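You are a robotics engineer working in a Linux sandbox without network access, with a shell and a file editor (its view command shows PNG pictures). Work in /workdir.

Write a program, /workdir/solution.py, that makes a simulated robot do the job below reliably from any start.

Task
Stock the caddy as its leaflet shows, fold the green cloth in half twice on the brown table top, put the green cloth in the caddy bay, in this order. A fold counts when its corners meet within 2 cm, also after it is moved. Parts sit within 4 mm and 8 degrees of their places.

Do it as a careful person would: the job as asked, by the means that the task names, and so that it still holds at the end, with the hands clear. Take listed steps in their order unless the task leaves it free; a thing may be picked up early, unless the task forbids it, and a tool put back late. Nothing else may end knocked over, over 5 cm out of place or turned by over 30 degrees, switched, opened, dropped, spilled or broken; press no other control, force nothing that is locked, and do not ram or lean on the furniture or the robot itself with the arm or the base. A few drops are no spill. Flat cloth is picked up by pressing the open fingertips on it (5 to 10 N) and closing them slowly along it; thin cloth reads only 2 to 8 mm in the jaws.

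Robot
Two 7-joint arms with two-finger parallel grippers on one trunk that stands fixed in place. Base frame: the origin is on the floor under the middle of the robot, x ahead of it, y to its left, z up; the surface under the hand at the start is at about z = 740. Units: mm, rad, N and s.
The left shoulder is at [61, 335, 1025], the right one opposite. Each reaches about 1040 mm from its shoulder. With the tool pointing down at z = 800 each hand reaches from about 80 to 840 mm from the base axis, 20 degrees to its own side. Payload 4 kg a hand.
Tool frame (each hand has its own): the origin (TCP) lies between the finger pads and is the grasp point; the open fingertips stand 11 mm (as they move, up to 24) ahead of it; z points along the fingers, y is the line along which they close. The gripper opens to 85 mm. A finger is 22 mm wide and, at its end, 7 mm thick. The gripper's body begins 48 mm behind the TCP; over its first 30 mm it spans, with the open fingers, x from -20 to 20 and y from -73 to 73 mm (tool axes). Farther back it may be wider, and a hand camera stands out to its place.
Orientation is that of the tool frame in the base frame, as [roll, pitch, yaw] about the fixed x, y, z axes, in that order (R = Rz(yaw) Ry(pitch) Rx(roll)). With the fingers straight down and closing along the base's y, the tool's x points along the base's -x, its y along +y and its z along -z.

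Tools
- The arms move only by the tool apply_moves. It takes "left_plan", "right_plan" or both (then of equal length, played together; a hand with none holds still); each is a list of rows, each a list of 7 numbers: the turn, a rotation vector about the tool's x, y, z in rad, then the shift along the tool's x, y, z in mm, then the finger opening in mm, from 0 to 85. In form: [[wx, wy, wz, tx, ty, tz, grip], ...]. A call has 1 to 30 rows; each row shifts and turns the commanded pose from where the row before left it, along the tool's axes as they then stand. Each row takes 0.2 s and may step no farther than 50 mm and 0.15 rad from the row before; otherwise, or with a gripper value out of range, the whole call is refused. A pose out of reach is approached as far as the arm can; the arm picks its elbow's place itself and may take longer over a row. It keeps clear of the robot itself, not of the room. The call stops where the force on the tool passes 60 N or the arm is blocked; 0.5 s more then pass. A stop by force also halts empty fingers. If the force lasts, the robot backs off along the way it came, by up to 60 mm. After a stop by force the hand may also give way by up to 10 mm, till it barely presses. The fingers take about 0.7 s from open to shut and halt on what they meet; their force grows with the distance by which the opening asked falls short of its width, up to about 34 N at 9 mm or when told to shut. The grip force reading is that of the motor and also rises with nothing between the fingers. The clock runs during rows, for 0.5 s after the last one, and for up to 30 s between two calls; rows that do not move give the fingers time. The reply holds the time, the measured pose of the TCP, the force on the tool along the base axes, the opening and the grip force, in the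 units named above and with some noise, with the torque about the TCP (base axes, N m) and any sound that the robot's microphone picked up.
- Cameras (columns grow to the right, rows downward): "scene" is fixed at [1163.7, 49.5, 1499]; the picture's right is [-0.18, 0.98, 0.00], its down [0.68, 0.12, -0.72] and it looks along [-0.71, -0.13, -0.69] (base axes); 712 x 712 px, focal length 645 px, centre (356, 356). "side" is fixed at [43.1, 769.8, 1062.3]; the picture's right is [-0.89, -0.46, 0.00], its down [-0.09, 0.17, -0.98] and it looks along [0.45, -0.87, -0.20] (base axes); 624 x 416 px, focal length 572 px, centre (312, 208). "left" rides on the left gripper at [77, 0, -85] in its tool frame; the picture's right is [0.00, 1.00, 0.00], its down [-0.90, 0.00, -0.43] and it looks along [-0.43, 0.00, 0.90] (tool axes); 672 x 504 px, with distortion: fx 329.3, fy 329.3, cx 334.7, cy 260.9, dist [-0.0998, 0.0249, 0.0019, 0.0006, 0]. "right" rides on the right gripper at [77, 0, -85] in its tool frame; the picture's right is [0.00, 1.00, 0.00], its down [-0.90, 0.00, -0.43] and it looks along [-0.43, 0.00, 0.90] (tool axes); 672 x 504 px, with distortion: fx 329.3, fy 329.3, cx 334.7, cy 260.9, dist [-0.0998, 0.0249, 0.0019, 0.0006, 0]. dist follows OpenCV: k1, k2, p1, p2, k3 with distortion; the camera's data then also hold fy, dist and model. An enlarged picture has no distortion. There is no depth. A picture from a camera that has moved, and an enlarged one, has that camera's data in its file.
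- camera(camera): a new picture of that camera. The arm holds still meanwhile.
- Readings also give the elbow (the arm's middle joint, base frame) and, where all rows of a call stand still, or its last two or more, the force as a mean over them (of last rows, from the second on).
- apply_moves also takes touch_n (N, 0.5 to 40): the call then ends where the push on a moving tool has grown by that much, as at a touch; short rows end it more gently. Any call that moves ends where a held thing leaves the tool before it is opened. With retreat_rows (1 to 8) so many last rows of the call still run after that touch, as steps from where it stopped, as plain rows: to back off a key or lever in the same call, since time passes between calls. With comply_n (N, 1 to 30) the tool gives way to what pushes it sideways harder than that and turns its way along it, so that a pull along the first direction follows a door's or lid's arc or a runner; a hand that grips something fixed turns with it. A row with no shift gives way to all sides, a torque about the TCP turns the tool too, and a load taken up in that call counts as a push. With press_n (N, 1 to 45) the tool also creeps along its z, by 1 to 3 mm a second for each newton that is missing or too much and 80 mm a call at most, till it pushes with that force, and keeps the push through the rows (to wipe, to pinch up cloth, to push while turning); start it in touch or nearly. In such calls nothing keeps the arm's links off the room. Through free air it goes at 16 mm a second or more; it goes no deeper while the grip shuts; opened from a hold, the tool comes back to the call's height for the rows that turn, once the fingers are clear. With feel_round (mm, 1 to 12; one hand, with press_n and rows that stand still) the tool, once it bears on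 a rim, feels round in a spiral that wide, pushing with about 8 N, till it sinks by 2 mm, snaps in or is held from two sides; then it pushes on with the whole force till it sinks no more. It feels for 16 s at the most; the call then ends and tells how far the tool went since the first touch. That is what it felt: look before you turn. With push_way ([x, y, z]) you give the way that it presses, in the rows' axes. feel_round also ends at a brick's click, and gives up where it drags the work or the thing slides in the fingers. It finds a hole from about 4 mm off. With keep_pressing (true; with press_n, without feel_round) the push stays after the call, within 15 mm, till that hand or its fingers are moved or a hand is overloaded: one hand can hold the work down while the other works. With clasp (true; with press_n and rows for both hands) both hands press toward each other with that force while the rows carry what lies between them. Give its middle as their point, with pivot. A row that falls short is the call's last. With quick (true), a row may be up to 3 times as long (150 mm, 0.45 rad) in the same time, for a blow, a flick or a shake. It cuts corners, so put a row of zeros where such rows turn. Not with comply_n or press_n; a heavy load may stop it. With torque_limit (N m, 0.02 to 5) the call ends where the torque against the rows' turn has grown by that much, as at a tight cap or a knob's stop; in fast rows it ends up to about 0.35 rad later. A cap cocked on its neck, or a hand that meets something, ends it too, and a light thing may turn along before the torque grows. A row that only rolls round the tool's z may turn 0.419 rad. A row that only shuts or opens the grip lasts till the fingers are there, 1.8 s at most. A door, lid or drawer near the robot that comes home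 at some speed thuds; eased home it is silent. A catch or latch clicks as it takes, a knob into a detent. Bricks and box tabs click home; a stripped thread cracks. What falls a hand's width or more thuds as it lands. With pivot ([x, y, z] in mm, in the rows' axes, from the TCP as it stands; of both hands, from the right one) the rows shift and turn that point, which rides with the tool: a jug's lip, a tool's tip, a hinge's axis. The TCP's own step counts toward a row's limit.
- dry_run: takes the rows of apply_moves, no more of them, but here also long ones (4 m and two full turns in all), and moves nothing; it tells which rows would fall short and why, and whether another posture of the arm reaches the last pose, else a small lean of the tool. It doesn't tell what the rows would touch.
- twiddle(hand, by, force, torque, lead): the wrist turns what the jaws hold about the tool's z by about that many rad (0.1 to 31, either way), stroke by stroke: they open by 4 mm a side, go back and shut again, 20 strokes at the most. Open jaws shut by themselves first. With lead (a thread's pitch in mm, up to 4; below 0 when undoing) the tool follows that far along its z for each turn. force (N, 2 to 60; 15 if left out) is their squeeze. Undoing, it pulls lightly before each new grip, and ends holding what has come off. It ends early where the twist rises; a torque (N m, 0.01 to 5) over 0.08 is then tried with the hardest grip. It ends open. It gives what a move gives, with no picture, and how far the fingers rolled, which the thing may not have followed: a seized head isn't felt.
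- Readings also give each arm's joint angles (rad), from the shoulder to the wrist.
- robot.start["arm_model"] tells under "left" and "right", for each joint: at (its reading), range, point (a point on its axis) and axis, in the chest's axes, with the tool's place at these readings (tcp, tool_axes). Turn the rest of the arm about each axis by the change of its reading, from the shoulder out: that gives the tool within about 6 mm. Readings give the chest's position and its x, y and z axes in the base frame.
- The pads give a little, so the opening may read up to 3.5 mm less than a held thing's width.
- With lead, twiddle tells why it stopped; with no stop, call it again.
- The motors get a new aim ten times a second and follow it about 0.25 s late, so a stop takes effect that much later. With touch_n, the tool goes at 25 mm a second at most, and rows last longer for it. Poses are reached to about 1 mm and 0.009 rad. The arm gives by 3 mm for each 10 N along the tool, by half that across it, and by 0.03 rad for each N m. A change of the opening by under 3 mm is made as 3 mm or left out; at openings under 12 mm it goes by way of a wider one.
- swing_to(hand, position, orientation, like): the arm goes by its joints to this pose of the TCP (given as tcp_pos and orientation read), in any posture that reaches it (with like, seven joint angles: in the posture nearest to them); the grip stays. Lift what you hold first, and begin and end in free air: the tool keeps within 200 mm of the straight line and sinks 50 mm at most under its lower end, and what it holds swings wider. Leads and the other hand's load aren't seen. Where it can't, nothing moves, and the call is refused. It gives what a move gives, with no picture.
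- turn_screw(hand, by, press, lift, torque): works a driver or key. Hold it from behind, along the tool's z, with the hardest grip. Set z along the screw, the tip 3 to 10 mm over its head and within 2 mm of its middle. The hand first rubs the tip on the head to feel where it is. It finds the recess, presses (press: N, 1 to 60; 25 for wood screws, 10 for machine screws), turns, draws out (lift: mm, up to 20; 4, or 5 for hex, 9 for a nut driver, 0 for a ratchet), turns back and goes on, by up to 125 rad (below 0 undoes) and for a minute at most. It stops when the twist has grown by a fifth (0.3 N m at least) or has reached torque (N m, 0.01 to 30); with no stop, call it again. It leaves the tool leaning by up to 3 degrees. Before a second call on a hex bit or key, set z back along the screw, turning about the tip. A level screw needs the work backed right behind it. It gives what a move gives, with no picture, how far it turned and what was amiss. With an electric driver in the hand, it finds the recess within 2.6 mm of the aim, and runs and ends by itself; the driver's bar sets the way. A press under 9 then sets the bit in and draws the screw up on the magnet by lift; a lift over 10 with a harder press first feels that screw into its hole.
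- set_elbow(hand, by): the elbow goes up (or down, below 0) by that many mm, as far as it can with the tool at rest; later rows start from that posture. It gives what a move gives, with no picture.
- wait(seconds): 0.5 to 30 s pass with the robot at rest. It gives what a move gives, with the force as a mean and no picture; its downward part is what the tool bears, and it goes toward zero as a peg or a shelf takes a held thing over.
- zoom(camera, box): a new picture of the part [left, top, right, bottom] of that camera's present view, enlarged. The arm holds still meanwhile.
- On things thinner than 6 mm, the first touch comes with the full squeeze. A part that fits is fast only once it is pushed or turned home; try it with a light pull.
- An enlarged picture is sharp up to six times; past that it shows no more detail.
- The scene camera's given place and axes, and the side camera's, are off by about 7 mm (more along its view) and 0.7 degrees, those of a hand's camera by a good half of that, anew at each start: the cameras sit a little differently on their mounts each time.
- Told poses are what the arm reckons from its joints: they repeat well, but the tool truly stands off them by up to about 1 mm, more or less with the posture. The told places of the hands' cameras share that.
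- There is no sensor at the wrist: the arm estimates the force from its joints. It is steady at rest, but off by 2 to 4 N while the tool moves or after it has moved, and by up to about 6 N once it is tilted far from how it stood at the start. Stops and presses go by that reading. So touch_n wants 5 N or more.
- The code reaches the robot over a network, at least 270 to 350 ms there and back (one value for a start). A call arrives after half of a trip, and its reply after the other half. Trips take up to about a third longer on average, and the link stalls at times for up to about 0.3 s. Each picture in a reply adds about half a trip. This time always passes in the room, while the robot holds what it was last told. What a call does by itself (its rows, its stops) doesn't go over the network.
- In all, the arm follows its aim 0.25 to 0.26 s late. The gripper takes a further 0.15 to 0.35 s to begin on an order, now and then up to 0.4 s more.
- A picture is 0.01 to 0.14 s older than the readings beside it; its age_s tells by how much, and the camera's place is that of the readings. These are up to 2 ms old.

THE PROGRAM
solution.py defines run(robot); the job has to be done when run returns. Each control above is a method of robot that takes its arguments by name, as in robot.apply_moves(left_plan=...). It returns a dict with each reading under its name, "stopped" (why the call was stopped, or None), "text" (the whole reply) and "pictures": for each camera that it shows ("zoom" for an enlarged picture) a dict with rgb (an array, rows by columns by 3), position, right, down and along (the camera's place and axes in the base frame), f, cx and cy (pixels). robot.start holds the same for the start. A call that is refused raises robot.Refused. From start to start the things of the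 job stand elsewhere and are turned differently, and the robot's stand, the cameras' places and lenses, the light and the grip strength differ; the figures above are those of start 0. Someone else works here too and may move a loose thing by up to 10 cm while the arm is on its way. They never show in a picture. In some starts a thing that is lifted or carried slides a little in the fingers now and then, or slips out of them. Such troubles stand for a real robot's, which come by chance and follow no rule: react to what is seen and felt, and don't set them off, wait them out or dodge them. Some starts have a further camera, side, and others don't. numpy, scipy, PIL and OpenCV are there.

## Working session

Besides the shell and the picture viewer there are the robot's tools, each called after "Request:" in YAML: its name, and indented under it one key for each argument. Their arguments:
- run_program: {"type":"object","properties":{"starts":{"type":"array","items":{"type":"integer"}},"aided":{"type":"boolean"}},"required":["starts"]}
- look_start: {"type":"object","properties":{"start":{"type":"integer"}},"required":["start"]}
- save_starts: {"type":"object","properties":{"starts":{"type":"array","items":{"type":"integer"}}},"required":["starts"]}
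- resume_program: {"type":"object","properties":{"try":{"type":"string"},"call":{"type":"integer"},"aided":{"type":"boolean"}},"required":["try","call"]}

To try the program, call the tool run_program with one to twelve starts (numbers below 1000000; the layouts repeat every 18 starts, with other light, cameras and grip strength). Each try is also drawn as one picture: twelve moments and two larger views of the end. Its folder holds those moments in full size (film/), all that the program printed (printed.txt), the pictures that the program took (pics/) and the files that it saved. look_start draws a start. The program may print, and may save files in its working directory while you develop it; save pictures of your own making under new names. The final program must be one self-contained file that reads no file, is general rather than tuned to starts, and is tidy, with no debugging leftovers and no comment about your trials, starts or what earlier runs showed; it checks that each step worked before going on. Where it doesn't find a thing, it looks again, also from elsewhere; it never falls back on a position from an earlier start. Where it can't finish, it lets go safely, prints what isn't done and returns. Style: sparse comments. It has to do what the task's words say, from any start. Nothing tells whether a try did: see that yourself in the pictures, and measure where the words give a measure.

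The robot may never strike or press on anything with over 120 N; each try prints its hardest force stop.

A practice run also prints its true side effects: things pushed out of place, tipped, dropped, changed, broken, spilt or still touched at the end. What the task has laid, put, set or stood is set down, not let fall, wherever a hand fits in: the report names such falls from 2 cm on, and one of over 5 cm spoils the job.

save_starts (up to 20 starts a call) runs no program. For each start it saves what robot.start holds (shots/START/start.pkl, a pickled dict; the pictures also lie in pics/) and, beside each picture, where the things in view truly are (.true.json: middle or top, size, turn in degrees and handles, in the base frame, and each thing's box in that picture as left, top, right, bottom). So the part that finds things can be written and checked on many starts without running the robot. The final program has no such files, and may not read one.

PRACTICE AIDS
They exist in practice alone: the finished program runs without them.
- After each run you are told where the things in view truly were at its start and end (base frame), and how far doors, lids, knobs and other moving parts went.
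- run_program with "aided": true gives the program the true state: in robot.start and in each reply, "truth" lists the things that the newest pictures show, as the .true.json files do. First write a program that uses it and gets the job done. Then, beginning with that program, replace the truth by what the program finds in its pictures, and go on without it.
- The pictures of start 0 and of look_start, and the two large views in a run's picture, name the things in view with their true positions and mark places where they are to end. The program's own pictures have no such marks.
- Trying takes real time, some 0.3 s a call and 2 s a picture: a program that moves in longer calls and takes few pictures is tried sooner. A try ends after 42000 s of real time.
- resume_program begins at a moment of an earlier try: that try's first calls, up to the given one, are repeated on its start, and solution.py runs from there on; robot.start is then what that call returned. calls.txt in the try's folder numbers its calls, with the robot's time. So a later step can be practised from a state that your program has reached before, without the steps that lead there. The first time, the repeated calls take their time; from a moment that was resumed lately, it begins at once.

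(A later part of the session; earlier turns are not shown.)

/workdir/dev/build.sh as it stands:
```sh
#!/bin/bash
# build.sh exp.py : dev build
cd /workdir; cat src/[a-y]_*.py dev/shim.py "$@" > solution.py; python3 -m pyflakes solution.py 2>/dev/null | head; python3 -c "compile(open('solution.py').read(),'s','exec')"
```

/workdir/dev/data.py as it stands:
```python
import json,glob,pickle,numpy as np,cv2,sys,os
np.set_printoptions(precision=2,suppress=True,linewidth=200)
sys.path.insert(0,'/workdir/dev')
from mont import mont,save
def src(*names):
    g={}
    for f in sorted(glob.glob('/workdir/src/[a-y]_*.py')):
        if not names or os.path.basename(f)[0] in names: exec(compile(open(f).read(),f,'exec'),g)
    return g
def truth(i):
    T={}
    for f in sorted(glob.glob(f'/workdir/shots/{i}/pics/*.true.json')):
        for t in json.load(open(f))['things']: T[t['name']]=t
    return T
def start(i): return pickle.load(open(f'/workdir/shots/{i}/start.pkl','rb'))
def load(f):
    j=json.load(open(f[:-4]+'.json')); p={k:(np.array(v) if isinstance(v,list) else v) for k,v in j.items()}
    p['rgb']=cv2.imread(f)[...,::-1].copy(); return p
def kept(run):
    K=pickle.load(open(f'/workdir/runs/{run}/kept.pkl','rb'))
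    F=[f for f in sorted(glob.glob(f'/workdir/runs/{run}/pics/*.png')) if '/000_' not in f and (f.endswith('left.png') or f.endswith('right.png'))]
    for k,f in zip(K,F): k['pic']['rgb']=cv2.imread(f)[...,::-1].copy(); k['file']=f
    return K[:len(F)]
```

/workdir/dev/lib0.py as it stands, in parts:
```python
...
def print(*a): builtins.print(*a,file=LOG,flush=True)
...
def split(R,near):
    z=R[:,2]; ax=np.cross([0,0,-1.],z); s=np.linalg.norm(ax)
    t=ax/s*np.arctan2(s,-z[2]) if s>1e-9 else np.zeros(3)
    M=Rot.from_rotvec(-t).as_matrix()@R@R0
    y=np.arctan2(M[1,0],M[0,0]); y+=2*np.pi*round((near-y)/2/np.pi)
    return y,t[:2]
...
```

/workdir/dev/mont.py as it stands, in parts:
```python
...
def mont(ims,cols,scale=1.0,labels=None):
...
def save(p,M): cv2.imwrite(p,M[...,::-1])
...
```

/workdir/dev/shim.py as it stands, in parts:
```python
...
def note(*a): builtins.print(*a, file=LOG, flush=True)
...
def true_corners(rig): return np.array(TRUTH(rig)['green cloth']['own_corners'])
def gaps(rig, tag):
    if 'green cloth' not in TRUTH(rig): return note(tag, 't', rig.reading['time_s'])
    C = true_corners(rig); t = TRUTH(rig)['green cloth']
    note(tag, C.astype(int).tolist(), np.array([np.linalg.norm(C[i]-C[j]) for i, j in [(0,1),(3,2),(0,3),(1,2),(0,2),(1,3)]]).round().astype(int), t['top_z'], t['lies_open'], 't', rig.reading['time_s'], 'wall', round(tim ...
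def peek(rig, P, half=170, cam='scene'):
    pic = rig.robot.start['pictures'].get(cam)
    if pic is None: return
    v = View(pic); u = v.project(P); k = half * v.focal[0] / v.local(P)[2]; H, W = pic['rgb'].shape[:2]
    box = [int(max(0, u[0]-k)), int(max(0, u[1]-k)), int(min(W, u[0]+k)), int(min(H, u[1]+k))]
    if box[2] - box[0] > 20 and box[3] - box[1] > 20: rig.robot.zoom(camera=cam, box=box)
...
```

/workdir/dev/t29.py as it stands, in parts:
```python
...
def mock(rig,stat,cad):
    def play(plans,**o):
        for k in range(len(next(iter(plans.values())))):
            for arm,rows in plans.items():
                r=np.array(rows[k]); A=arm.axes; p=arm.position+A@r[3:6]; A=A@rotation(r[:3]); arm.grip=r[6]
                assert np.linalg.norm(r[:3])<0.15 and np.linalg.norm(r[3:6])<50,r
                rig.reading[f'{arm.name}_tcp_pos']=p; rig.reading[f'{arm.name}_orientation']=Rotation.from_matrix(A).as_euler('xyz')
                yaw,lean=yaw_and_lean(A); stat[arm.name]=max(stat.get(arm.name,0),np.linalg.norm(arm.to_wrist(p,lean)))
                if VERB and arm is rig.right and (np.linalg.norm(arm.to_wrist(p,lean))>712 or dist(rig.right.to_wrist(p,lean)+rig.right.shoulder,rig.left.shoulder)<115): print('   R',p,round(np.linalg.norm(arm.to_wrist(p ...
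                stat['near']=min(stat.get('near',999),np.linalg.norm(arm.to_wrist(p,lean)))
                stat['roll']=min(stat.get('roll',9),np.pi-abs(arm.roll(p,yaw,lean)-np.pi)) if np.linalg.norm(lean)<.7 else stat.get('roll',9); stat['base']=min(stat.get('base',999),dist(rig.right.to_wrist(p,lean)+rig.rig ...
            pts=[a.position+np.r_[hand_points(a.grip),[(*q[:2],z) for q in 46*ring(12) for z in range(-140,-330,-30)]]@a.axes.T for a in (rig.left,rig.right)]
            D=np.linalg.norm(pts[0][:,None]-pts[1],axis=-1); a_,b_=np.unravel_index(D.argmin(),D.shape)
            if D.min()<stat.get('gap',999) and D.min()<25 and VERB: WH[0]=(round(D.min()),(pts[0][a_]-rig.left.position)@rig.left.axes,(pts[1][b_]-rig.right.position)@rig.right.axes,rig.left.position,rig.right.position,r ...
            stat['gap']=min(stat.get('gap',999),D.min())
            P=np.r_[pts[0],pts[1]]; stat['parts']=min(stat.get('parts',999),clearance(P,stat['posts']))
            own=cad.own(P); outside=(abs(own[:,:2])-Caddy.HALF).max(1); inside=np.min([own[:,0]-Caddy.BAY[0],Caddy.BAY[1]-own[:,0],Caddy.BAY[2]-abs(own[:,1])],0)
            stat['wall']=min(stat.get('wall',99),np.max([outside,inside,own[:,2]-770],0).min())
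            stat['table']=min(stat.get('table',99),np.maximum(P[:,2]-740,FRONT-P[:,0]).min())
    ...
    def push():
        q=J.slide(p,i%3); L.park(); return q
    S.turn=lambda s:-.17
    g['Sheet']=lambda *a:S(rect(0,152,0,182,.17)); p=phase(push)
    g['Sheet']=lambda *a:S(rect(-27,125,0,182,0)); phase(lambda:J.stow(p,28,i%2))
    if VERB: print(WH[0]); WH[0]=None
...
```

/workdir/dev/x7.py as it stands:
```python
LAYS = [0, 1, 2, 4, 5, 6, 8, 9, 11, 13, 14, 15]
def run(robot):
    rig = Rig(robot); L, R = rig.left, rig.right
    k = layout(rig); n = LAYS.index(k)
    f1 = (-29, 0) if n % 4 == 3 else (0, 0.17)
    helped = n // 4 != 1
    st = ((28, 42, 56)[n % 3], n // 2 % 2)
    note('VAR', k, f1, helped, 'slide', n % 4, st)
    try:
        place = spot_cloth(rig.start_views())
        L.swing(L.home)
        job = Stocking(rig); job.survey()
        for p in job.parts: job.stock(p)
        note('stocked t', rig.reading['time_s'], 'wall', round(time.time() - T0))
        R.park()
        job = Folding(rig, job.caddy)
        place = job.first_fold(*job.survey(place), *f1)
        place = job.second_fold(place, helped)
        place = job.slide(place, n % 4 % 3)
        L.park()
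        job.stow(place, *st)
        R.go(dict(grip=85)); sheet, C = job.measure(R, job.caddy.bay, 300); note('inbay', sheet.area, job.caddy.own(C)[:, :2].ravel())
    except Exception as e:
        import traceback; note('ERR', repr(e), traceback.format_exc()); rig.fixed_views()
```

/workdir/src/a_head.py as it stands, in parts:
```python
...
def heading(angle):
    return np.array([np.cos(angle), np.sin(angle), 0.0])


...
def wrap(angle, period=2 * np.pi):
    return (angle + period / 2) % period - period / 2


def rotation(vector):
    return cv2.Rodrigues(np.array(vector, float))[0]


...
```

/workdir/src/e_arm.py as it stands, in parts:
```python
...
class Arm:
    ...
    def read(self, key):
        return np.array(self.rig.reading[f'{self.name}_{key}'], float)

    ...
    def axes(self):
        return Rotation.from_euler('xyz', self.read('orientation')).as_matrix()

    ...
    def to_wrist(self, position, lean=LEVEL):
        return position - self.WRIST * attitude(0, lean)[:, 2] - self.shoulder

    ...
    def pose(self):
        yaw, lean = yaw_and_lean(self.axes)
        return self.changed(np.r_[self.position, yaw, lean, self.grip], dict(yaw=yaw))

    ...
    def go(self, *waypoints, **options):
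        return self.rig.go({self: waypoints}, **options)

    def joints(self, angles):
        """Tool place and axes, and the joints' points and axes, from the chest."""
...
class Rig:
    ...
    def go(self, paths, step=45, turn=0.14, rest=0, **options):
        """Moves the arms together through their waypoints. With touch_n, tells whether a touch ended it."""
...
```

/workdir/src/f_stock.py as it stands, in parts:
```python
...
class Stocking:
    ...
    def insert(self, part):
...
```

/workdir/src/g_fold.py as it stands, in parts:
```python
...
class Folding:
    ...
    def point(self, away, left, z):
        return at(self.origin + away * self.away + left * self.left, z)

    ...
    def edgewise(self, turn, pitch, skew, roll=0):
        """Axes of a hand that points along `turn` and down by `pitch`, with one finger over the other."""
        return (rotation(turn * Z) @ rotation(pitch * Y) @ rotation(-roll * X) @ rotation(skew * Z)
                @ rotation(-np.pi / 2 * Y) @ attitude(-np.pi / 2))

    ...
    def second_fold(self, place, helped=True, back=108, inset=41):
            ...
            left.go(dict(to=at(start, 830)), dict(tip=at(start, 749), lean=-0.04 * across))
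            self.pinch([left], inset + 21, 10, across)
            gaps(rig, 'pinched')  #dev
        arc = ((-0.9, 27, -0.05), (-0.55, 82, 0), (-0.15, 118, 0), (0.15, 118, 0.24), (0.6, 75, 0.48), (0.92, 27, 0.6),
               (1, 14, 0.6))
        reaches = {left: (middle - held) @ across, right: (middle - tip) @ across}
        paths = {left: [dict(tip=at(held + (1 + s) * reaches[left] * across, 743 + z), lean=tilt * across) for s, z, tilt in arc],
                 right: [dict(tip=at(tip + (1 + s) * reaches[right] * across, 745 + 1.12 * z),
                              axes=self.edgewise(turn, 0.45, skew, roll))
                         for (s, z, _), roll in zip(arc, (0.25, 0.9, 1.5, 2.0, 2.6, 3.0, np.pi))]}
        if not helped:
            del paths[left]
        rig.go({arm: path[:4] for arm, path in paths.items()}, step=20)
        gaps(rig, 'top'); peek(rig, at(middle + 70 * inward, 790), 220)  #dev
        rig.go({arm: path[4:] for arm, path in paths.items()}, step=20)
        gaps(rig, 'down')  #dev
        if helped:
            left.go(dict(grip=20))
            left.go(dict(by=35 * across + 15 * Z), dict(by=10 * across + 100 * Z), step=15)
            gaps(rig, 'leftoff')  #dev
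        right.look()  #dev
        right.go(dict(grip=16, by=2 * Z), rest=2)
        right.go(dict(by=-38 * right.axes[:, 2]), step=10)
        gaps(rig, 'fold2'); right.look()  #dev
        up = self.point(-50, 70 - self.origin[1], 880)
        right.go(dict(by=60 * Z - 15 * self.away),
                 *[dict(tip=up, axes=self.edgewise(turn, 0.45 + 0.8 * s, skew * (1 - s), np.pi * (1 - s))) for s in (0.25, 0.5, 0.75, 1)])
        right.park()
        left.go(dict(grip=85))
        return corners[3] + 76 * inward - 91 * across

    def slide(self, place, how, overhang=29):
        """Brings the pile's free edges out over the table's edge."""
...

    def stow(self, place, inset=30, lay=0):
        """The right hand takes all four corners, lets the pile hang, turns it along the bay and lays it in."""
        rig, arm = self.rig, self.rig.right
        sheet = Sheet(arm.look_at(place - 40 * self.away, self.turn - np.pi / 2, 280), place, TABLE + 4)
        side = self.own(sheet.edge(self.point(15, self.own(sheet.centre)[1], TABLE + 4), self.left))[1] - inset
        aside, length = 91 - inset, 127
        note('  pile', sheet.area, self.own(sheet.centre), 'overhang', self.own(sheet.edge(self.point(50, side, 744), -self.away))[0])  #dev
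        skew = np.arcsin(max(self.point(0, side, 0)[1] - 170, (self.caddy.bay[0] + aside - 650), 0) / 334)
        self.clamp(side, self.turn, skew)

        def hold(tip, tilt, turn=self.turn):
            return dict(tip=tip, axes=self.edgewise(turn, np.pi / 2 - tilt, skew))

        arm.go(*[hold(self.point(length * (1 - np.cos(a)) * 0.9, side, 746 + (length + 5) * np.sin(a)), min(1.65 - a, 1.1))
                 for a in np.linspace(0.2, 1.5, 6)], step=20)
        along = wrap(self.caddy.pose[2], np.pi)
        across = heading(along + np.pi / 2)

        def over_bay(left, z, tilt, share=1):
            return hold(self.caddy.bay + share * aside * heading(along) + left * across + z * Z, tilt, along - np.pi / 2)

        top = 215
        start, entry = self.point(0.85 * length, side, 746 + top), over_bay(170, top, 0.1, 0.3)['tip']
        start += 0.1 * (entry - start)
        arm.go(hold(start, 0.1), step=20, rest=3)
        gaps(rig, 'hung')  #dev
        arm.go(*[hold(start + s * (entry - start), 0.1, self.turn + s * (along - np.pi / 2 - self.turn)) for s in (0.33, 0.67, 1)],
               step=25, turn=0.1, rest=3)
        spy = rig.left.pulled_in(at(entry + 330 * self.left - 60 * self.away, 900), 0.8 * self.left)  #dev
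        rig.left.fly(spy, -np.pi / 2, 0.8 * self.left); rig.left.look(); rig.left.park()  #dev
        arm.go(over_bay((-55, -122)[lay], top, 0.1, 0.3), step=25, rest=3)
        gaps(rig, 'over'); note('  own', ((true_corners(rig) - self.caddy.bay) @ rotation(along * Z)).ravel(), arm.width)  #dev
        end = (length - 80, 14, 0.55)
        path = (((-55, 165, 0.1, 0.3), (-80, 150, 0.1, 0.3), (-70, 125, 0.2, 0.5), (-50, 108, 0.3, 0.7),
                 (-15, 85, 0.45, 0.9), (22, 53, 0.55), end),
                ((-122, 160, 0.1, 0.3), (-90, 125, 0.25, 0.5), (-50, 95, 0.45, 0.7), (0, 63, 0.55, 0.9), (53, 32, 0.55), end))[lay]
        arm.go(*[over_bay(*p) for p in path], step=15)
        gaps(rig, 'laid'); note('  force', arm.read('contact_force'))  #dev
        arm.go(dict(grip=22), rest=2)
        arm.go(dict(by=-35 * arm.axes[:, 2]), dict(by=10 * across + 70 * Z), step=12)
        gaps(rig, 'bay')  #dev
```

```bash
cd /workdir && for s in 144 148 159; do echo == $s; grep -A14 -E "^SHORT" runs/021_start$s/log.txt | grep -v -E "File|\^|chest|moment|finger_force" | cut -c1-260 | head -16; done; for s in 145 149 153 157 158; do echo == $s; grep -E "^(pile|  slid|  pile|  jaws|  own|  force|inbay|strip|STOP)" runs/021_start$s/log.txt | cut -c1-230; done
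```

```text
== 144
SHORT [273.9  71.6 902.6  -1.7  -0.3   0.1   0.   16. ] time_s: 215.1
left_tcp_pos: [471.7, 196.8, 891.6]
left_orientation: [2.534, -0.005, -0.169]
left_contact_force: [1.8, -0.1, -2.9]
left_grip_width: 20.4
left_joint angles: [-0.693, 0.822, -0.979, 1.799, 0.063, 0.84, 0.016]
left_elbow: [288.9, 530.9, 1315.0]
right_tcp_pos: [274.9, 102.2, 875.3]
right_orientation: [-2.096, 0.599, -1.738]
right_contact_force: [-0.5, 1.2, -2.0]
right_grip_width: 15.6
== 148
SHORT [423.7   0.9 884.3   3.1   0.    0.2   0.    0. ] time_s: 219.6
left_tcp_pos: [424.1, -85.4, 853.3]
left_orientation: [-3.131, 0.0, -0.01]
left_contact_force: [-0.3, -1.1, 1.0]
left_grip_width: 4.5
left_joint angles: [0.6, 0.815, -0.473, 1.363, 0.396, 1.065, -1.129]
left_elbow: [313.9, 163.0, 1316.0]
right_tcp_pos: [302.4, -103.5, 840.1]
right_orientation: [1.767, 0.972, 1.472]
right_contact_force: [1.2, 3.7, 0.2]
right_grip_width: 2.1
== 159
SHORT [422.5 106.7 884.3   3.1   0.    0.2   0.    0. ] time_s: 236.9
left_tcp_pos: [422.3, 85.2, 884.2]
left_orientation: [3.025, -0.002, -0.003]
left_contact_force: [-0.3, -1.2, 1.1]
left_grip_width: 4.5
left_joint angles: [0.18, 0.508, -0.483, 1.84, 0.187, 0.782, -0.726]
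left_elbow: [259.8, 299.9, 1394.1]
right_tcp_pos: [304.5, 74.4, 874.3]
right_orientation: [-0.963, 1.454, -0.929]
right_contact_force: [0.6, -1.7, -0.2]
right_grip_width: 2.8
== 145
strip 55062 [  2.9  -1.7 151.7  -5.  148.8 -15.6  -1.9  -1.8]
  jaws 2.9 20.4 [-0.5  0.4  6.1] [ 0.9 -0.9  0.4] [ 1.4  1.3  0.2  1.4  0.8  1.3 -0.8] [-25.7  57.3 -22.7  64.3  32.3 422.3  29.3 418.3] [ -7.5  79.6 745.5]
pile 29183 [-23.5 238.1 146.2 236.4 181.  404.9  19.6 416.9]
  slide 1 42.11611058449847 [-40.6  -0.   -0. ] z 756.6 [ 1.1 -1.   0.2]
  slid [ 1.3 -0.4 -2.1] [ 3.4 -3.1  3.3]
  pile 28979 [ 48.7 334.5 744. ] overhang -29.192776079690702
  jaws 4.3 19.9 [ 0.  -1.   1.6] [ 1.4 -0.5  0.7] [ 1.2  1.2 -0.3  1.6  2.   1.2 -1.2] [-26.7 422.3 -27.7 417.3 -22.7 420.3 -21.7 418.3] [ -4.2 380.8 745.5]
  own [ 55.3 -56.  246.   49.2 -57.5 245.   56.9 -47.1 231.   51.8 -48.7 237. ] 4.3
  force [0.4 0.9 4.4]
inbay 22278 [-22.7 -84.9 128.7 -57.8 125.5  85.7   5.1  73.8]
== 149
STOP stopped in row 14 (right hand): the held thing left the tool; the commanded pose is now the measured one
strip 54813 [  0.1  -4.7 138.8  -4.3 147.  -11.3  -2.6  -4.5]
  jaws 2.5 33.8 [ 1.  -1.   3.5] [ 1.2 -0.6  0.8] [ 1.4  1.2  0.1  1.6  0.9  1.4 -1. ] [-24.5  51.  -10.5  56.9  32.7 418.7  30.6 408.7] [ -7.5  70.4 745.5]
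pile 30447 [-28.5 236.7 129.7 203.9 183.4 398.4  32.  417.5]
  slide 0 52.38764066652698 [-41.4  -0.2  -0. ] z 753.8 [1.3 2.3 1.4]
  slid [ 0.9 -0.4 -2.8] [ 3.4 -3.4  3.8]
  pile 30391 [ 54.1 332.4 744. ] overhang -26.1105812913983
  jaws 4.0 33.1 [ 1.8 -1.   2.2] [ 1.9 -0.1  1.1] [ 1.2  1.3 -0.4  1.6  2.   1.3 -1.2] [-24.4 410.  -13.4 403.9 -24.3 424.  -22.3 417. ] [ -4.1 387.  745.5]
  own [ 39.2 -54.9 240.   31.2 -55.5 226.   55.6 -45.8 231.   46.8 -49.4 234. ] 4.0
  force [-0.6 -0.9  1.7]
inbay 21687 [-35.3 -85.9 133.7 -62.4 114.5  72.7   7.9  65. ]
== 153
strip 50543 [  1.9   1.4 150.2  16.9 140.   11.4   6.9  -5.9]
  jaws 2.4 33.3 [-0.9  2.   0.1] [ 0.2 -0.9  0.6] [ 1.6  1.2  0.2  2.1  1.2  0.9 -1.5] [-24.2  51.8 -18.1  62.7 -21.  422.8 -24.  415.8] [ -5.3  76.2 745.5]
pile 25178 [-21.6 248.1  88.7 226.8 120.8 428.3 -12.3 430. ]
  slide 0 11.614276988937927 [-6.2 -0.  -0. ] z 751.7 [-1.8  0.   0.6]
  slid [-0.1 -0.3 -0.4] [ 0.3 -1.4  1.6]
  pile 27020 [ 39.1 333.  744. ] overhang -27.127695337149262
  jaws 5.1 22.4 [-4.9 -1.   1. ] [-3.4 -0.  -1.4] [ 1.5  1.2  0.   1.7  1.6  1.1 -1.3] [ -8.  424.7 -13.  413.7  -6.9 434.7 -22.  424.8] [ -2.1 389.1 745.5]
  own [  50.6 -120.6  216.    37.7 -123.1  225.    43.6  -90.8  193.    48.9  -98.7  215. ] 3.7
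  force [-0.2  2.6  2. ]
inbay 23739 [-76.6 -55.6 141.1 -63.2 123.1  73.6 -49.5  12.4]
== 157
STOP stopped in row 13 (right hand): the held thing left the tool; the commanded pose is now the measured one
strip 55344 [  3.    0.8 153.8  -8.  150.1 -13.3  -0.2  -2.1]
  jaws 2.3 38.2 [-2.8  2.2  6. ] [-0.3 -0.5  0.5] [ 1.6  1.2  0.2  2.1  1.1  0.9 -1.4] [-28.8  55.7 -22.8  61.7  32.2 420.7  30.2 415.7] [ -6.6  79.4 745.5]
pile 28113 [-16.1 235.2 150.9 236.1 184.8 399.3  27.8 416.6]
  slide 1 50.42639277587773 [-47.2  -0.   -0. ] z 758.3 [0.6 0.4 0.5]
  slid [ 0.5 -0.4 -3.8] [ 0.3 -1.3  4. ]
  pile 28552 [ 47.7 330.5 744. ] overhang -31.02304400594062
  jaws 4.0 38.0 [-0.2  0.6  2.4] [1.4 0.2 0.3] [ 1.5  1.1 -0.1  1.9  1.8  1.2 -1.5] [-25.8 419.7 -27.8 413.7 -18.8 417.7 -21.8 411.7] [ -2.5 390.2 745.5]
  own [ 46.7 -54.8 244.   39.8 -55.2 246.   46.6 -51.8 235.   39.6 -52.2 239. ] 4.0
  force [-1.6  0.7  4.6]
inbay 21082 [-27.4 -75.9 145.6 -74.3 126.   76.3  34.1  68. ]
== 158
strip 55060 [  6.3  -0.7 154.8  -8.2 149.5 -12.1  -1.2  -2.4]
  jaws 2.3 37.5 [-0.5  0.1  4.6] [0.5 0.7 1.1] [ 1.5  1.2  0.4  1.7  0.8  1.1 -0.9] [-27.1  52.1 -22.1  60.1  32.9 418.1  29.9 412.1] [ -7.6  75.4 745.5]
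pile 29036 [-17.5 233.7 144.  217.8 186.3 396.9  23.  413.1]
  slide 2 44.67079461836528 [-46.2  -0.   -0. ] z 756.4 [-0.5 -0.4  1.9]
  slid [ 1.8 -1.  -2.2] [ 2.4 -0.1  8. ]
  pile 28994 [ 48.7 330.4 744. ] overhang -33.359476379426155
  jaws 4.0 37.2 [0.2 1.4 2.5] [ 0.7 -0.1  0.7] [ 1.   1.3 -0.5  1.8  2.2  1.4 -1.3] [-37.1 416.1 -35.1 409.1 -26.1 413.1 -28.1 409.1] [ -4.  376.4 745.5]
  own [  54.2 -117.9  249.    45.2 -121.9  249.    54.1 -108.9  232.    48.2 -114.9  238. ] 4.0
  force [0.8 3.6 5.1]
inbay 29471 [-32.5 -86.3 160.2 -53.7 122.  102.9 -54.2  73.1]
```

```bash
cd /workdir && ls runs/021_start157/pics | tail -22 | tr '\n' ' '; cat dev/mont.py; grep -A22 -E "^SHORT" runs/021_start144/log.txt | grep -E "right_(joint|elbow)|row|short|clear"; grep -A22 -E "^SHORT" runs/021_start148/log.txt | grep -E "right_(joint|elbow)|row|short|clear"; tail -3 runs/021_start144/calls.txt | cut -c1-600
```

```text
126_right.json 126_right.png 130_right.json 130_right.png 137_zoom.json 137_zoom.png 142_right.json 142_right.png 145_right.json 145_right.png 151_left.json 151_left.png 161_right.json 161_right.png 165_right.json 165_right.png 168_right.json 168_right.png 174_left.json 174_left.png 183_right.json 183_right.png import pickle,sys,numpy as np,cv2
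def mont(ims,cols,scale=1.0,labels=None):
    ims=[cv2.resize(i,None,fx=scale,fy=scale,interpolation=cv2.INTER_AREA) if scale!=1 else i.copy() for i in ims]
    h=max(i.shape[0] for i in ims);w=max(i.shape[1] for i in ims)
    rows=(len(ims)+cols-1)//cols
    M=np.zeros((rows*h,cols*w,3),np.uint8)
    for k,i in enumerate(ims):
        i=np.ascontiguousarray(i)
        if labels: cv2.putText(i,str(labels[k]),(5,22),0,0.7,(255,255,0),2)
        M[k//cols*h:k//cols*h+i.shape[0],k%cols*w:k%cols*w+i.shape[1]]=i
    return M
def save(p,M): cv2.imwrite(p,M[...,::-1])
if __name__=='__main__':
    for a,rng in enumerate([range(0,9),range(9,18)]):
        S=[pickle.load(open(f'shots/{i}/start.pkl','rb')) for i in rng]
        save(f'dev/scene{a}.png',mont([s['pictures']['scene']['rgb'] for s in S],3,0.8,list(rng)))
right_joint angles: [1.571, 0.857, -0.225, 2.03, 1.501, 1.323, 1.178]
right_elbow: [65.0, -13.0, 1300.8]
right hand out of reach, approached as far as the arm can: row 7 (row 7: the arm would meet the robot's body; short by 6.0 mm and 0.052 rad)
ERR Mishap('the right hand fell short of a pose') Traceback (most recent call last):
right_joint angles: [1.606, 1.215, -0.171, 2.199, 1.218, 1.52, -0.897]
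right_elbow: [51.9, 63.9, 1171.8]
right hand out of reach, approached as far as the arm can: row 9 (row 9: the arm would meet the robot's body; short by 9.0 mm and 0.07 rad)
ERR Mishap('the left hand fell short of a pose') Traceback (most recent call last):
99 215.1 s apply_moves
100 215.5 s camera
101 216.1 s camera
```

```bash
cd /workdir && python3 - <<'E'
import sys,glob; sys.path.insert(0,'dev')
from mont import *
ims=[];lab=[]
for s in (145,157,158,149):
    P=sorted(glob.glob(f'runs/021_start{s}/pics/*.png'))
    for p in P[-5:-4]+P[-2:]:
        ims.append(cv2.imread(p)[...,::-1]); lab.append(f'{s} {p.split("/")[-1]}')
save('dev/a.png',mont(ims,3,0.75,lab))
E
```

```text
(no output)
```

View /workdir/dev/a.png

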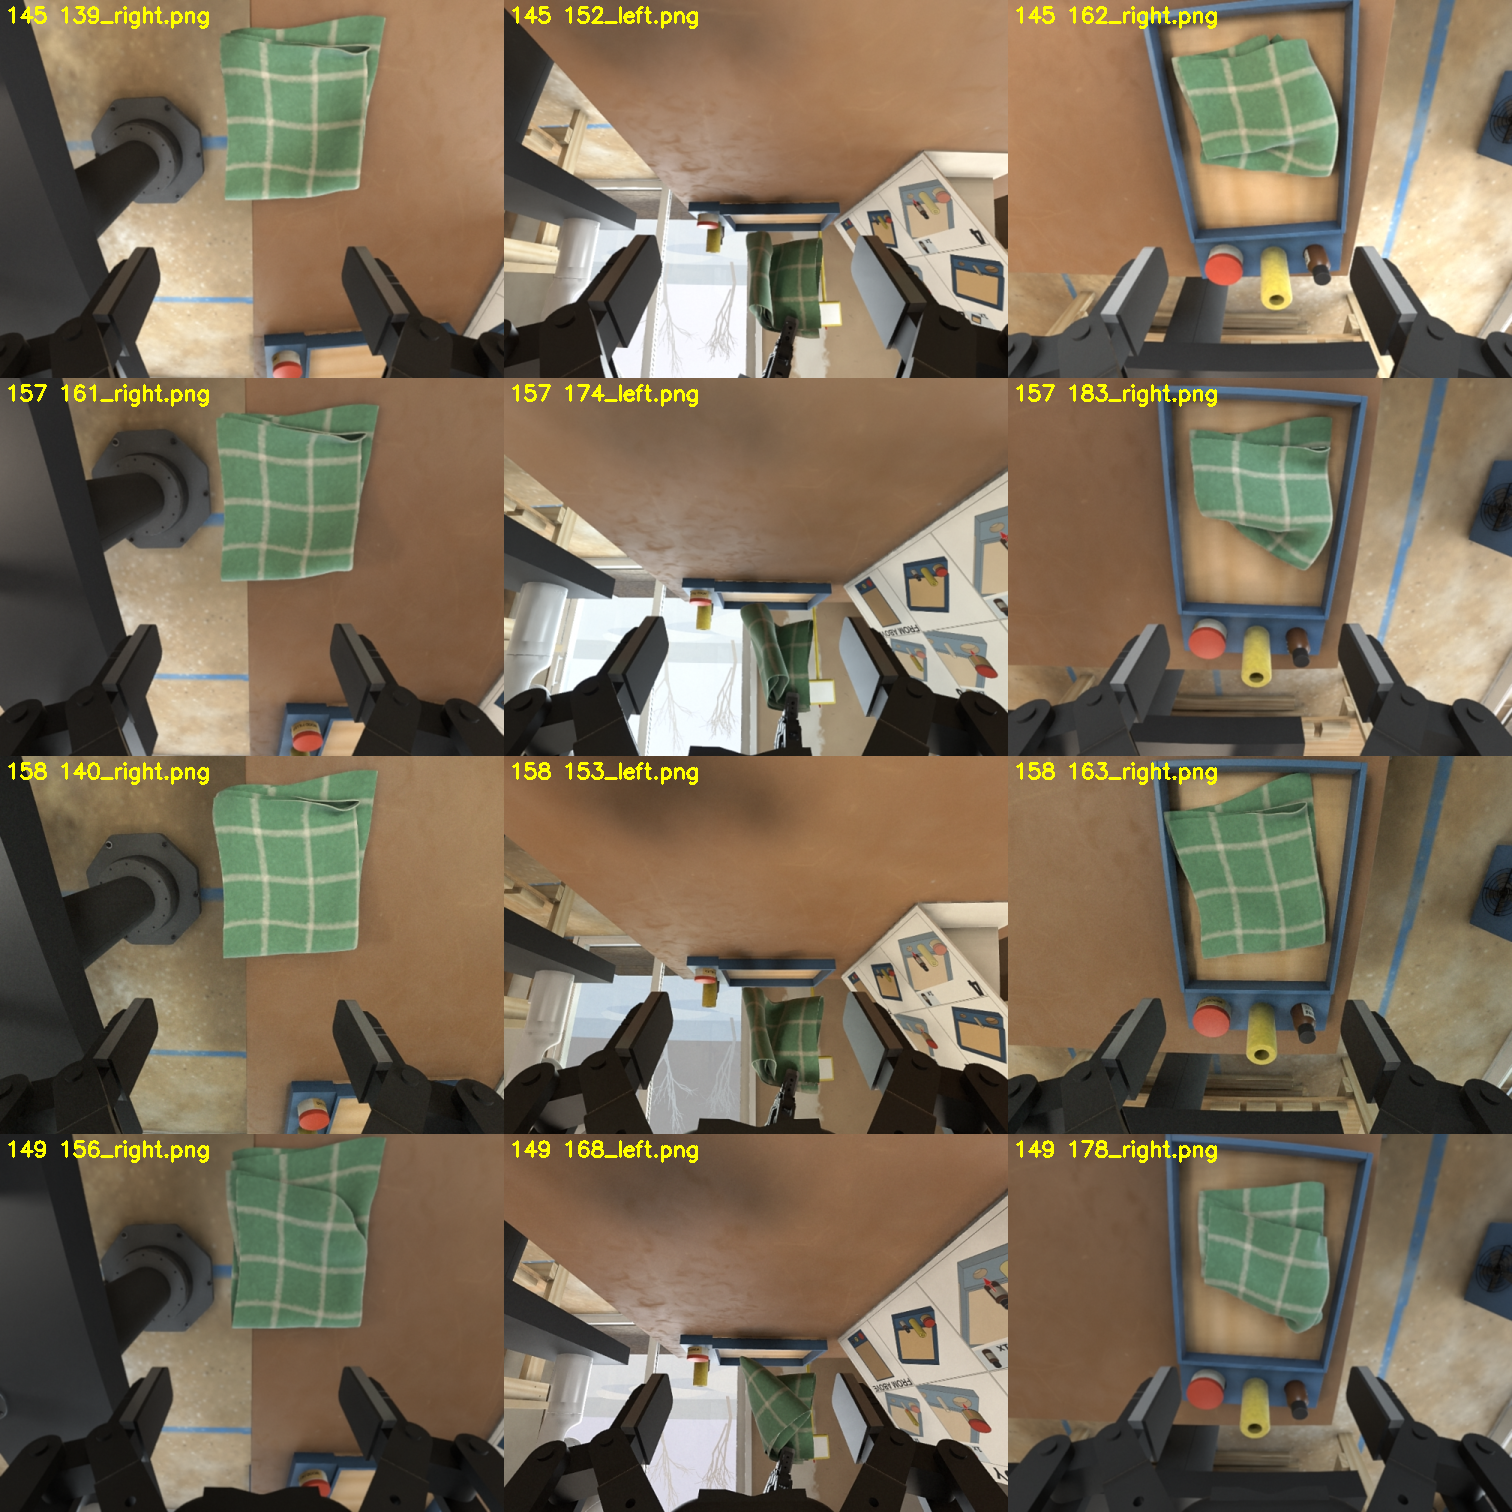

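```bash
cd /workdir && grep -E "wall" runs/021_start157/log.txt | sed -E 's/\[\[.*\]\]//' | cut -c1-100; grep -n . runs/021_start157/calls.txt | sed -n '118,149p' | cut -d: -f2 | tr '\n' ';'; cat src/c_caddy.py | head -30; python3 - <<'E'
import pickle,sys
sys.path.insert(0,'dev')
s=pickle.load(open('shots/0/start.pkl','rb'))
print([k for k in s]); print({k:v for k,v in s['arm_model'].items() if k not in('left','right')}); print(s['arm_model']['right']['range'])
E
```

```text
stocked t 129.0 wall 520
fold1  [  9   5 366 364 372 359] 755.0 0.53 t 193.0 wall 1245
clamped  [ 10   5 365 363 370 358] 756.0 0.53 t 216.2 wall 1366
pinched  [  9   5 354 357 359 351] 768.0 0.49 t 225.3 wall 1561
top  [  5   5 215 219 219 215] 902.0 0.31 t 230.5 wall 1680
down  [ 4  7 25 27 26 26] 788.0 0.27 t 234.3 wall 1764
leftoff  [ 6  7 25 28 26 28] 788.0 0.27 t 239.1 wall 1850
fold2  [ 4  7 10  6  7  6] 788.0 0.27 t 242.7 wall 1899
pressed  [ 4  7 10  6  7  6] 788.0 0.27 t 263.0 wall 1978
pushed  [10  5  8 11  5  9] 788.0 0.27 t 268.5 wall 2055
clamped  [ 7  7 10 14 11  9] 789.0 0.26 t 289.2 wall 2174
hung  [ 6  8 11 13 11  9] 992.0 0.11 t 295.9 wall 2298
over  [ 7  8  9 13  9  8] 992.0 0.11 t 312.5 wall 2582
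laid  [ 7 10 10 16 13  8] 795.0 0.17 t 318.1 wall 2684
bay  [11  8 13  6  6  5] 787.0 0.19 t 322.8 wall 2735
118 253.9 s apply_moves;119 255.5 s apply_moves;120 257.8 s apply_moves;121 258.1 s camera;122 260.3 s apply_moves;123 261.5 s apply_moves;124 263.0 s apply_moves;125 265.6 s apply_moves;126 266.6 s apply_moves;127 268.5 s apply_moves;128 271.9 s apply_moves;129 275.7 s apply_moves;130 276.1 s camera;131 278.4 s apply_moves;132 283.2 s apply_moves;133 283.5 s camera;134 285.3 s apply_moves;135 289.2 s apply_moves;136 289.5 s camera;137 293.4 s apply_moves;138 295.9 s apply_moves;139 300.9 s apply_moves;140 304.8 s apply_moves;141 305.1 s camera;142 309.1 s apply_moves;143 312.5 s apply_moves;144 318.1 s apply_moves;145 320.0 s apply_moves;146 322.8 s apply_moves;147 324.6 s apply_moves;148 327.0 s apply_moves;149 327.3 s camera;# ---------------------------------------------------------------- the caddy

class Caddy:
    """The caddy's place. Its own x runs from the block with the holes toward the bay."""
    HALF = (162.5, 100.0)
    BAY = (-86.8, 157.0, 94.4)
    FLOOR, BLOCK, RIM, PEG_TOP = 746.0, 762.0, 770.0, 807.0
    HOLES = ((-127.6, 60.1, 24.4), (-127.6, -62.0, 15.5))
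    PEG = (-127.3, -6.0)

    def __init__(self, x, y, turn):
        self.pose = np.array([x, y, turn], float)
        self.centre = np.array([x, y, 0.0])
        self.axes = rotation([0, 0, turn])

    def point(self, x, y, z):
        return self.centre + self.axes @ [x, y, z]

    def own(self, points):
        return (np.asarray(points) - self.centre) @ self.axes

    @property
    def bay(self):
        return self.point((self.BAY[0] + self.BAY[1]) / 2, 0, self.FLOOR)

    def floor(self, point):
        """The height of what bears a thing at this place."""
        own = self.own(point)
        if max(abs(own[:2]) / self.HALF) > 1:
            return TABLE
['stopped', 'text', 'time_s', 'left_tcp_pos', 'left_orientation', 'left_contact_force', 'left_moment', 'left_grip_width', 'left_finger_force', 'left_joint angles', 'left_elbow', 'right_tcp_pos', 'right_orientation', 'right_contact_force', 'right_moment', 'right_grip_width', 'right_finger_force', 'right_joint angles', 'right_elbow', 'chest position', 'chest axes', 'pictures', 'arm_model']
{}
[[-3.05433, 3.05433], [-2.19911, 2.19911], [-3.05433, 3.05433], [0.03491, 2.53073], [-3.05433, 3.05433], [-2.04204, 2.04204], [-3.05433, 3.05433]]
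```

```bash
cd /workdir && cat > dev/t33.py <<'E'
import sys,re,glob; sys.path.insert(0,'dev')
from data import *
g=src(); globals().update(g); np.set_printoptions(precision=0,suppress=True,linewidth=200)
class Rb: pass
for s in (144,146,150,152,155,148,159):
    r=Rb(); r.start=start(s%18); rig=Rig(r)
    L=open(f'runs/021_start{s}/log.txt').read()
    q=eval(re.search(r'right_joint angles: (.*)',L)[1])
    tcp,tool,pts,ax=rig.right.joints(q)
    print(s,'tcp',tcp+rig.right.chest,'wrist',tcp+rig.right.chest-310*tool[:,2],'elbow',pts[3]+rig.right.chest,re.search(r'right hand out.*',L)[0][60:])
E
python3 dev/t33.py
```

```text
144 tcp [275. 102. 875.] wrist [  -4.   61. 1004.] elbow [  65.  -13. 1301.] ow 7 (row 7: the arm would meet the robot's body; short by 6.0 mm and 0.052 rad)
146 tcp [279. 108. 869.] wrist [  2.  49. 994.] elbow [  62.   -9. 1297.] ow 6 (row 6: the arm would meet the robot's body; short by 8.0 mm and 0.07 rad)
150 tcp [281.  97. 870.] wrist [  2.  49. 996.] elbow [  83.   -7. 1294.] ow 7 (row 7: the arm would meet the robot's body; short by 13.0 mm and 0.122 rad)
152 tcp [281.  99. 871.] wrist [  2.  50. 998.] elbow [  72.  -10. 1298.] ow 7 (row 7: the arm would meet the robot's body; short by 13.0 mm and 0.122 rad)
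155 tcp [281.  94. 865.] wrist [  4.  35. 991.] elbow [  64.   -9. 1296.] ow 6 (row 6: the arm would meet the robot's body; short by 9.0 mm and 0.105 rad)
148 tcp [ 302. -104.  841.] wrist [  5. -24. 874.] elbow [  52.   64. 1172.] ow 9 (row 9: the arm would meet the robot's body; short by 9.0 mm and 0.07 rad)
159 tcp [304.  75. 875.] wrist [ -5.  62. 854.] elbow [  25.   65. 1167.] ow 19 (row 19: the arm would meet the robot's body; short by 6.0 mm and 0.087 rad)
```

View /workdir/runs/021_start157/film.png

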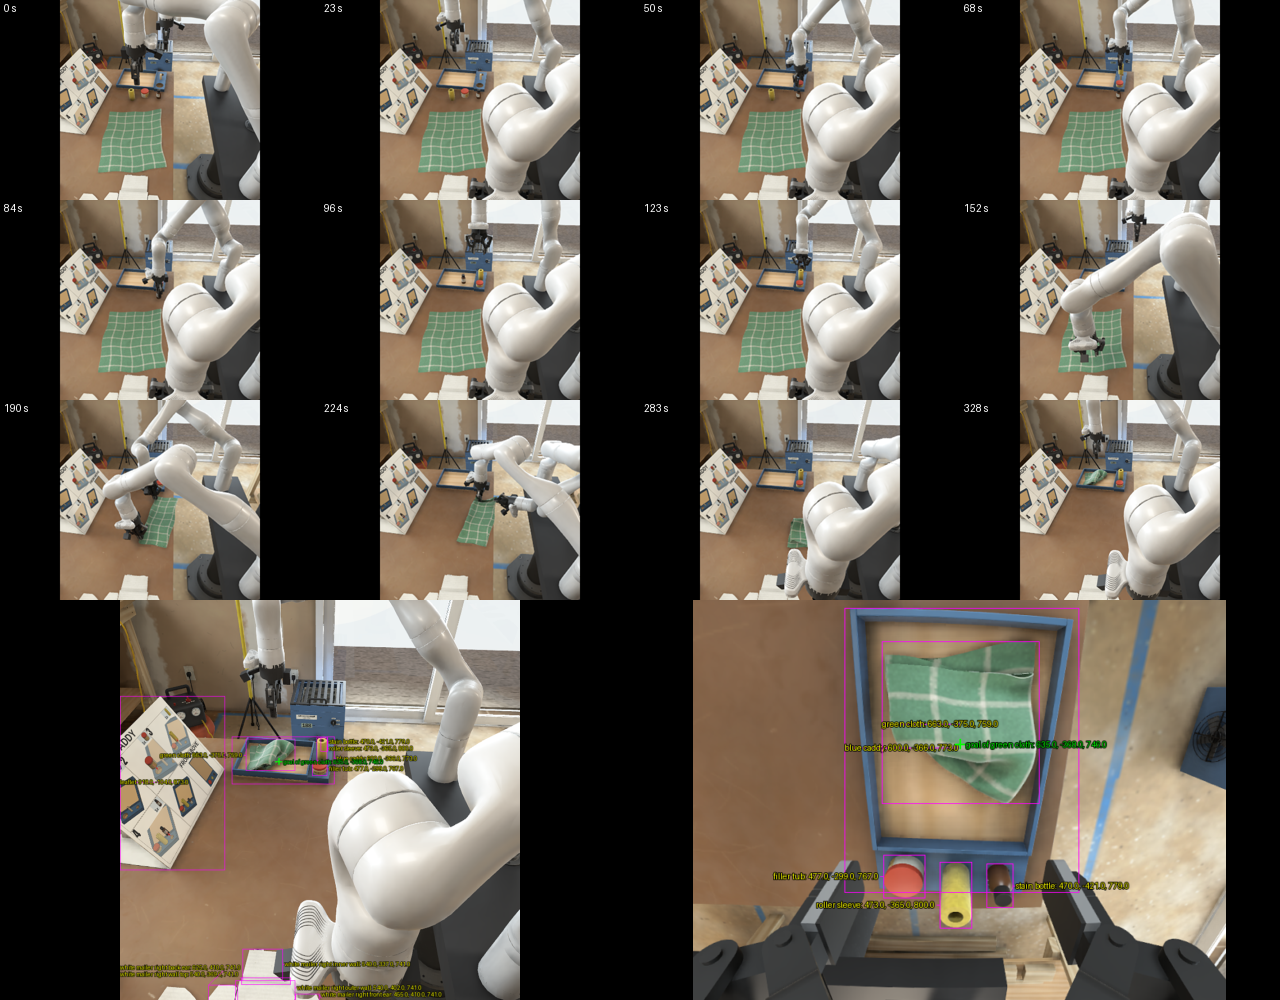

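```bash
cd /workdir && cp src/g_fold.py dev/g_fold_021.py && python3 - <<'E'
s=open('src/g_fold.py').read()
s=s.replace("axes=self.edgewise(turn, 0.45, skew, roll))","axes=self.edgewise(turn, 0.45 + 0.2 * np.sin(roll), skew, roll))")
s=s.replace("""        up = self.point(-50, 70 - self.origin[1], 880)
        right.go(dict(by=60 * Z - 15 * self.away),
                 *[dict(tip=up, axes=self.edgewise(turn, 0.45 + 0.8 * s, skew * (1 - s), np.pi * (1 - s))) for s in (0.25, 0.5, 0.75, 1)])
""","""        up = self.point(-10, 70 - self.origin[1], 880)
        right.go(dict(by=60 * Z), *[dict(tip=up, axes=self.edgewise(turn, 0.9 + 0.15 * k, 0, np.pi * (1 - k / 3))) for k in range(4)])
""")
a=s.index("        along = wrap(self.caddy.pose[2], np.pi)")
s=s[:a]+'''        along = wrap(self.caddy.pose[2], np.pi)
        across = way * heading(along + np.pi / 2)

        def over_bay(ahead, z, tilt, share=1):
            return hold(self.caddy.bay + share * aside * heading(along) + ahead * across + z * Z, way * tilt, along - np.pi / 2)

        top = 215
        start, entry = self.point(0.85 * length, side, 746 + top), over_bay(170 * way, top, 0.1, 0.3)['tip']
        start += 0.1 * (entry - start)
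        arm.go(hold(start, 0.1), step=20, rest=3)
        gaps(rig, 'hung')  #dev
        arm.go(*[hold(start + s * (entry - start), 0.1, self.turn + s * (along - np.pi / 2 - self.turn)) for s in (0.33, 0.67, 1)],
               step=25, turn=0.1, rest=3)
        arm.go(over_bay((-55, -122)[lay], top, 0.1, 0.3), step=25, rest=3)
        gaps(rig, 'over'); peek(rig, self.caddy.bay + 100 * Z, 190)  #dev
        end = (length - 88, 14, 0.55)
        path = (((-55, 165, 0.1, 0.3), (-80, 150, 0.1, 0.3), (-70, 125, 0.2, 0.5), (-50, 108, 0.3, 0.7),
                 (-15, 85, 0.45, 0.9), (22, 53, 0.55), end),
                ((-122, 160, 0.1, 0.3), (-90, 125, 0.25, 0.5), (-50, 95, 0.45, 0.7), (0, 63, 0.55, 0.9), (45, 32, 0.55), end))[lay]
        arm.go(*[over_bay(*p) for p in path[:-3]], step=15)
        peek(rig, self.caddy.bay + 100 * Z, 190)  #dev
        arm.go(*[over_bay(*p) for p in path[-3:]], step=15)
        gaps(rig, 'laid'); note('  force', arm.read('contact_force')); peek(rig, self.caddy.bay + 100 * Z, 190)  #dev
        arm.go(dict(grip=22), rest=2)
        arm.go(dict(by=-35 * arm.axes[:, 2]), dict(by=10 * across + 70 * Z), step=12)
        gaps(rig, 'bay'); note('  own', ((true_corners(rig) - self.caddy.bay) @ rotation(along * Z)).ravel())  #dev
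'''
s=s.replace("def stow(self, place, inset=30, lay=0):","def stow(self, place, inset=30, way=1, lay=0):")
s=s.replace("aside, length = 91 - inset, 127","aside, length = 81 - inset, 127")
open('src/g_fold.py','w').write(s)
s=open('dev/t29.py').read()
s=s.replace("                stat['near']=","                stat['x']=min(stat.get('x',999),(arm.to_wrist(p,lean)+arm.shoulder)[0])\n                stat['near']=")
s=s.replace("J.slide(p,i%3)","J.slide(p,1)").replace("J.stow(p,28,i%2)","J.stow(p,(30,54)[i%2],(-1,-1,1)[i%3],(0,1,1)[i%3])")
open('dev/t29.py','w').write(s)
s=open('dev/x7.py').read()
s=s.replace("f1 = (-29, 0) if n % 4 == 3 else (0, 0.17)","f1 = (0, 0.17)").replace("helped = n // 4 != 1","helped = True")
s=s.replace("st = ((28, 42, 56)[n % 3], n // 2 % 2)","st = ((30, 36, 44, 54)[n // 3], *((1, 1), (-1, 0), (-1, 1))[n % 3])").replace("job.slide(place, n % 4 % 3)","job.slide(place, 1)").replace("note('VAR', k, f1, helped, 'slide', n % 4, st)","note('VAR', k, st)")
s=s.replace("LAYS = [0, 1, 2, 4, 5, 6, 8, 9, 11, 13, 14, 15]","LAYS = [0, 1, 2, 3, 4, 5, 7, 10, 12, 15, 16, 17]")
open('dev/x8.py','w').write(s)
E
python3 dev/t29.py v | cut -d'|' -f2,4 | grep -v None; dev/build.sh dev/x8.py
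```

```text
 l605 x27 n358 r0.0 b234 g69 p25 w12 t3 r493 | r654 x-12 n417 r2.5 b166 g149 p99 w10 t4
 l630 x118 n409 r0.0 b144 g69 p28 w25 t3 r598 | r706 x102 n440 r2.4 b183 g83 p89 w5 t4
 l621 x27 n346 r0.1 b236 g69 p99 w13 t3 r490 | r646 x-12 n411 r2.5 b165 g165 p30 w11 t4
 l593 x68 n390 r0.1 b159 g69 p99 w37 t3 r544 | r670 x42 n427 r2.4 b167 g115 p57 w8 t4
 l649 x27 n323 r0.1 b236 g69 p20 w13 t3 r491 | r627 x-12 n409 r2.5 b194 g193 p99 w11 t4
 l584 x68 n395 r0.0 b122 g69 p24 w12 t3 r584 | r692 x50 n432 r2.4 b168 g79 p88 w6 t4
 l630 x27 n337 r0.1 b235 g69 p35 w27 t3 r490 | r639 x-12 n410 r2.5 b174 g175 p99 w11 t4
 l539 x18 n377 r0.0 b118 g69 p20 w17 t3 r570 | r663 x-3 n421 r2.5 b165 g92 p95 w6 t4
 l625 x27 n344 r0.1 b236 g69 p18 w12 t3 r491 | r650 x-12 n411 r2.5 b166 g167 p99 w11 t4
 l639 x77 n384 r0.0 b249 g69 p20 w13 t3 r514 | r676 x38 n430 r2.4 b189 g177 p99 w11 t4
 l610 x27 n356 r0.0 b236 g69 p21 w17 t3 r493 | r653 x-12 n417 r2.5 b165 g154 p99 w11 t4
 l643 x27 n326 r0.1 b234 g69 p21 w17 t3 r491 | r618 x-12 n410 r2.4 b214 g212 p99 w11 t4
 l604 x27 n358 r0.0 b233 g69 p32 w22 t3 r493 | r666 x-12 n417 r2.5 b165 g149 p99 w10 t4
 l671 x77 n350 r0.1 b251 g69 p20 w13 t3 r511 | r660 x38 n423 r2.4 b226 g215 p99 w11 t4
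 l640 x118 n411 r0.1 b195 g69 p24 w12 t3 r539 | r688 x102 n441 r2.3 b218 g106 p99 w5 t4
 l563 x18 n371 r0.0 b150 g69 p99 w12 t3 r538 | r650 x-9 n420 r2.5 b166 g120 p56 w9 t4
 l617 x68 n389 r0.0 b192 g69 p21 w16 t3 r514 | r679 x40 n431 r2.4 b166 g127 p99 w9 t4
 l650 x27 n321 r0.1 b235 g69 p20 w17 t3 r491 | r611 x-12 n409 r2.4 b221 g217 p99 w11 t4
```

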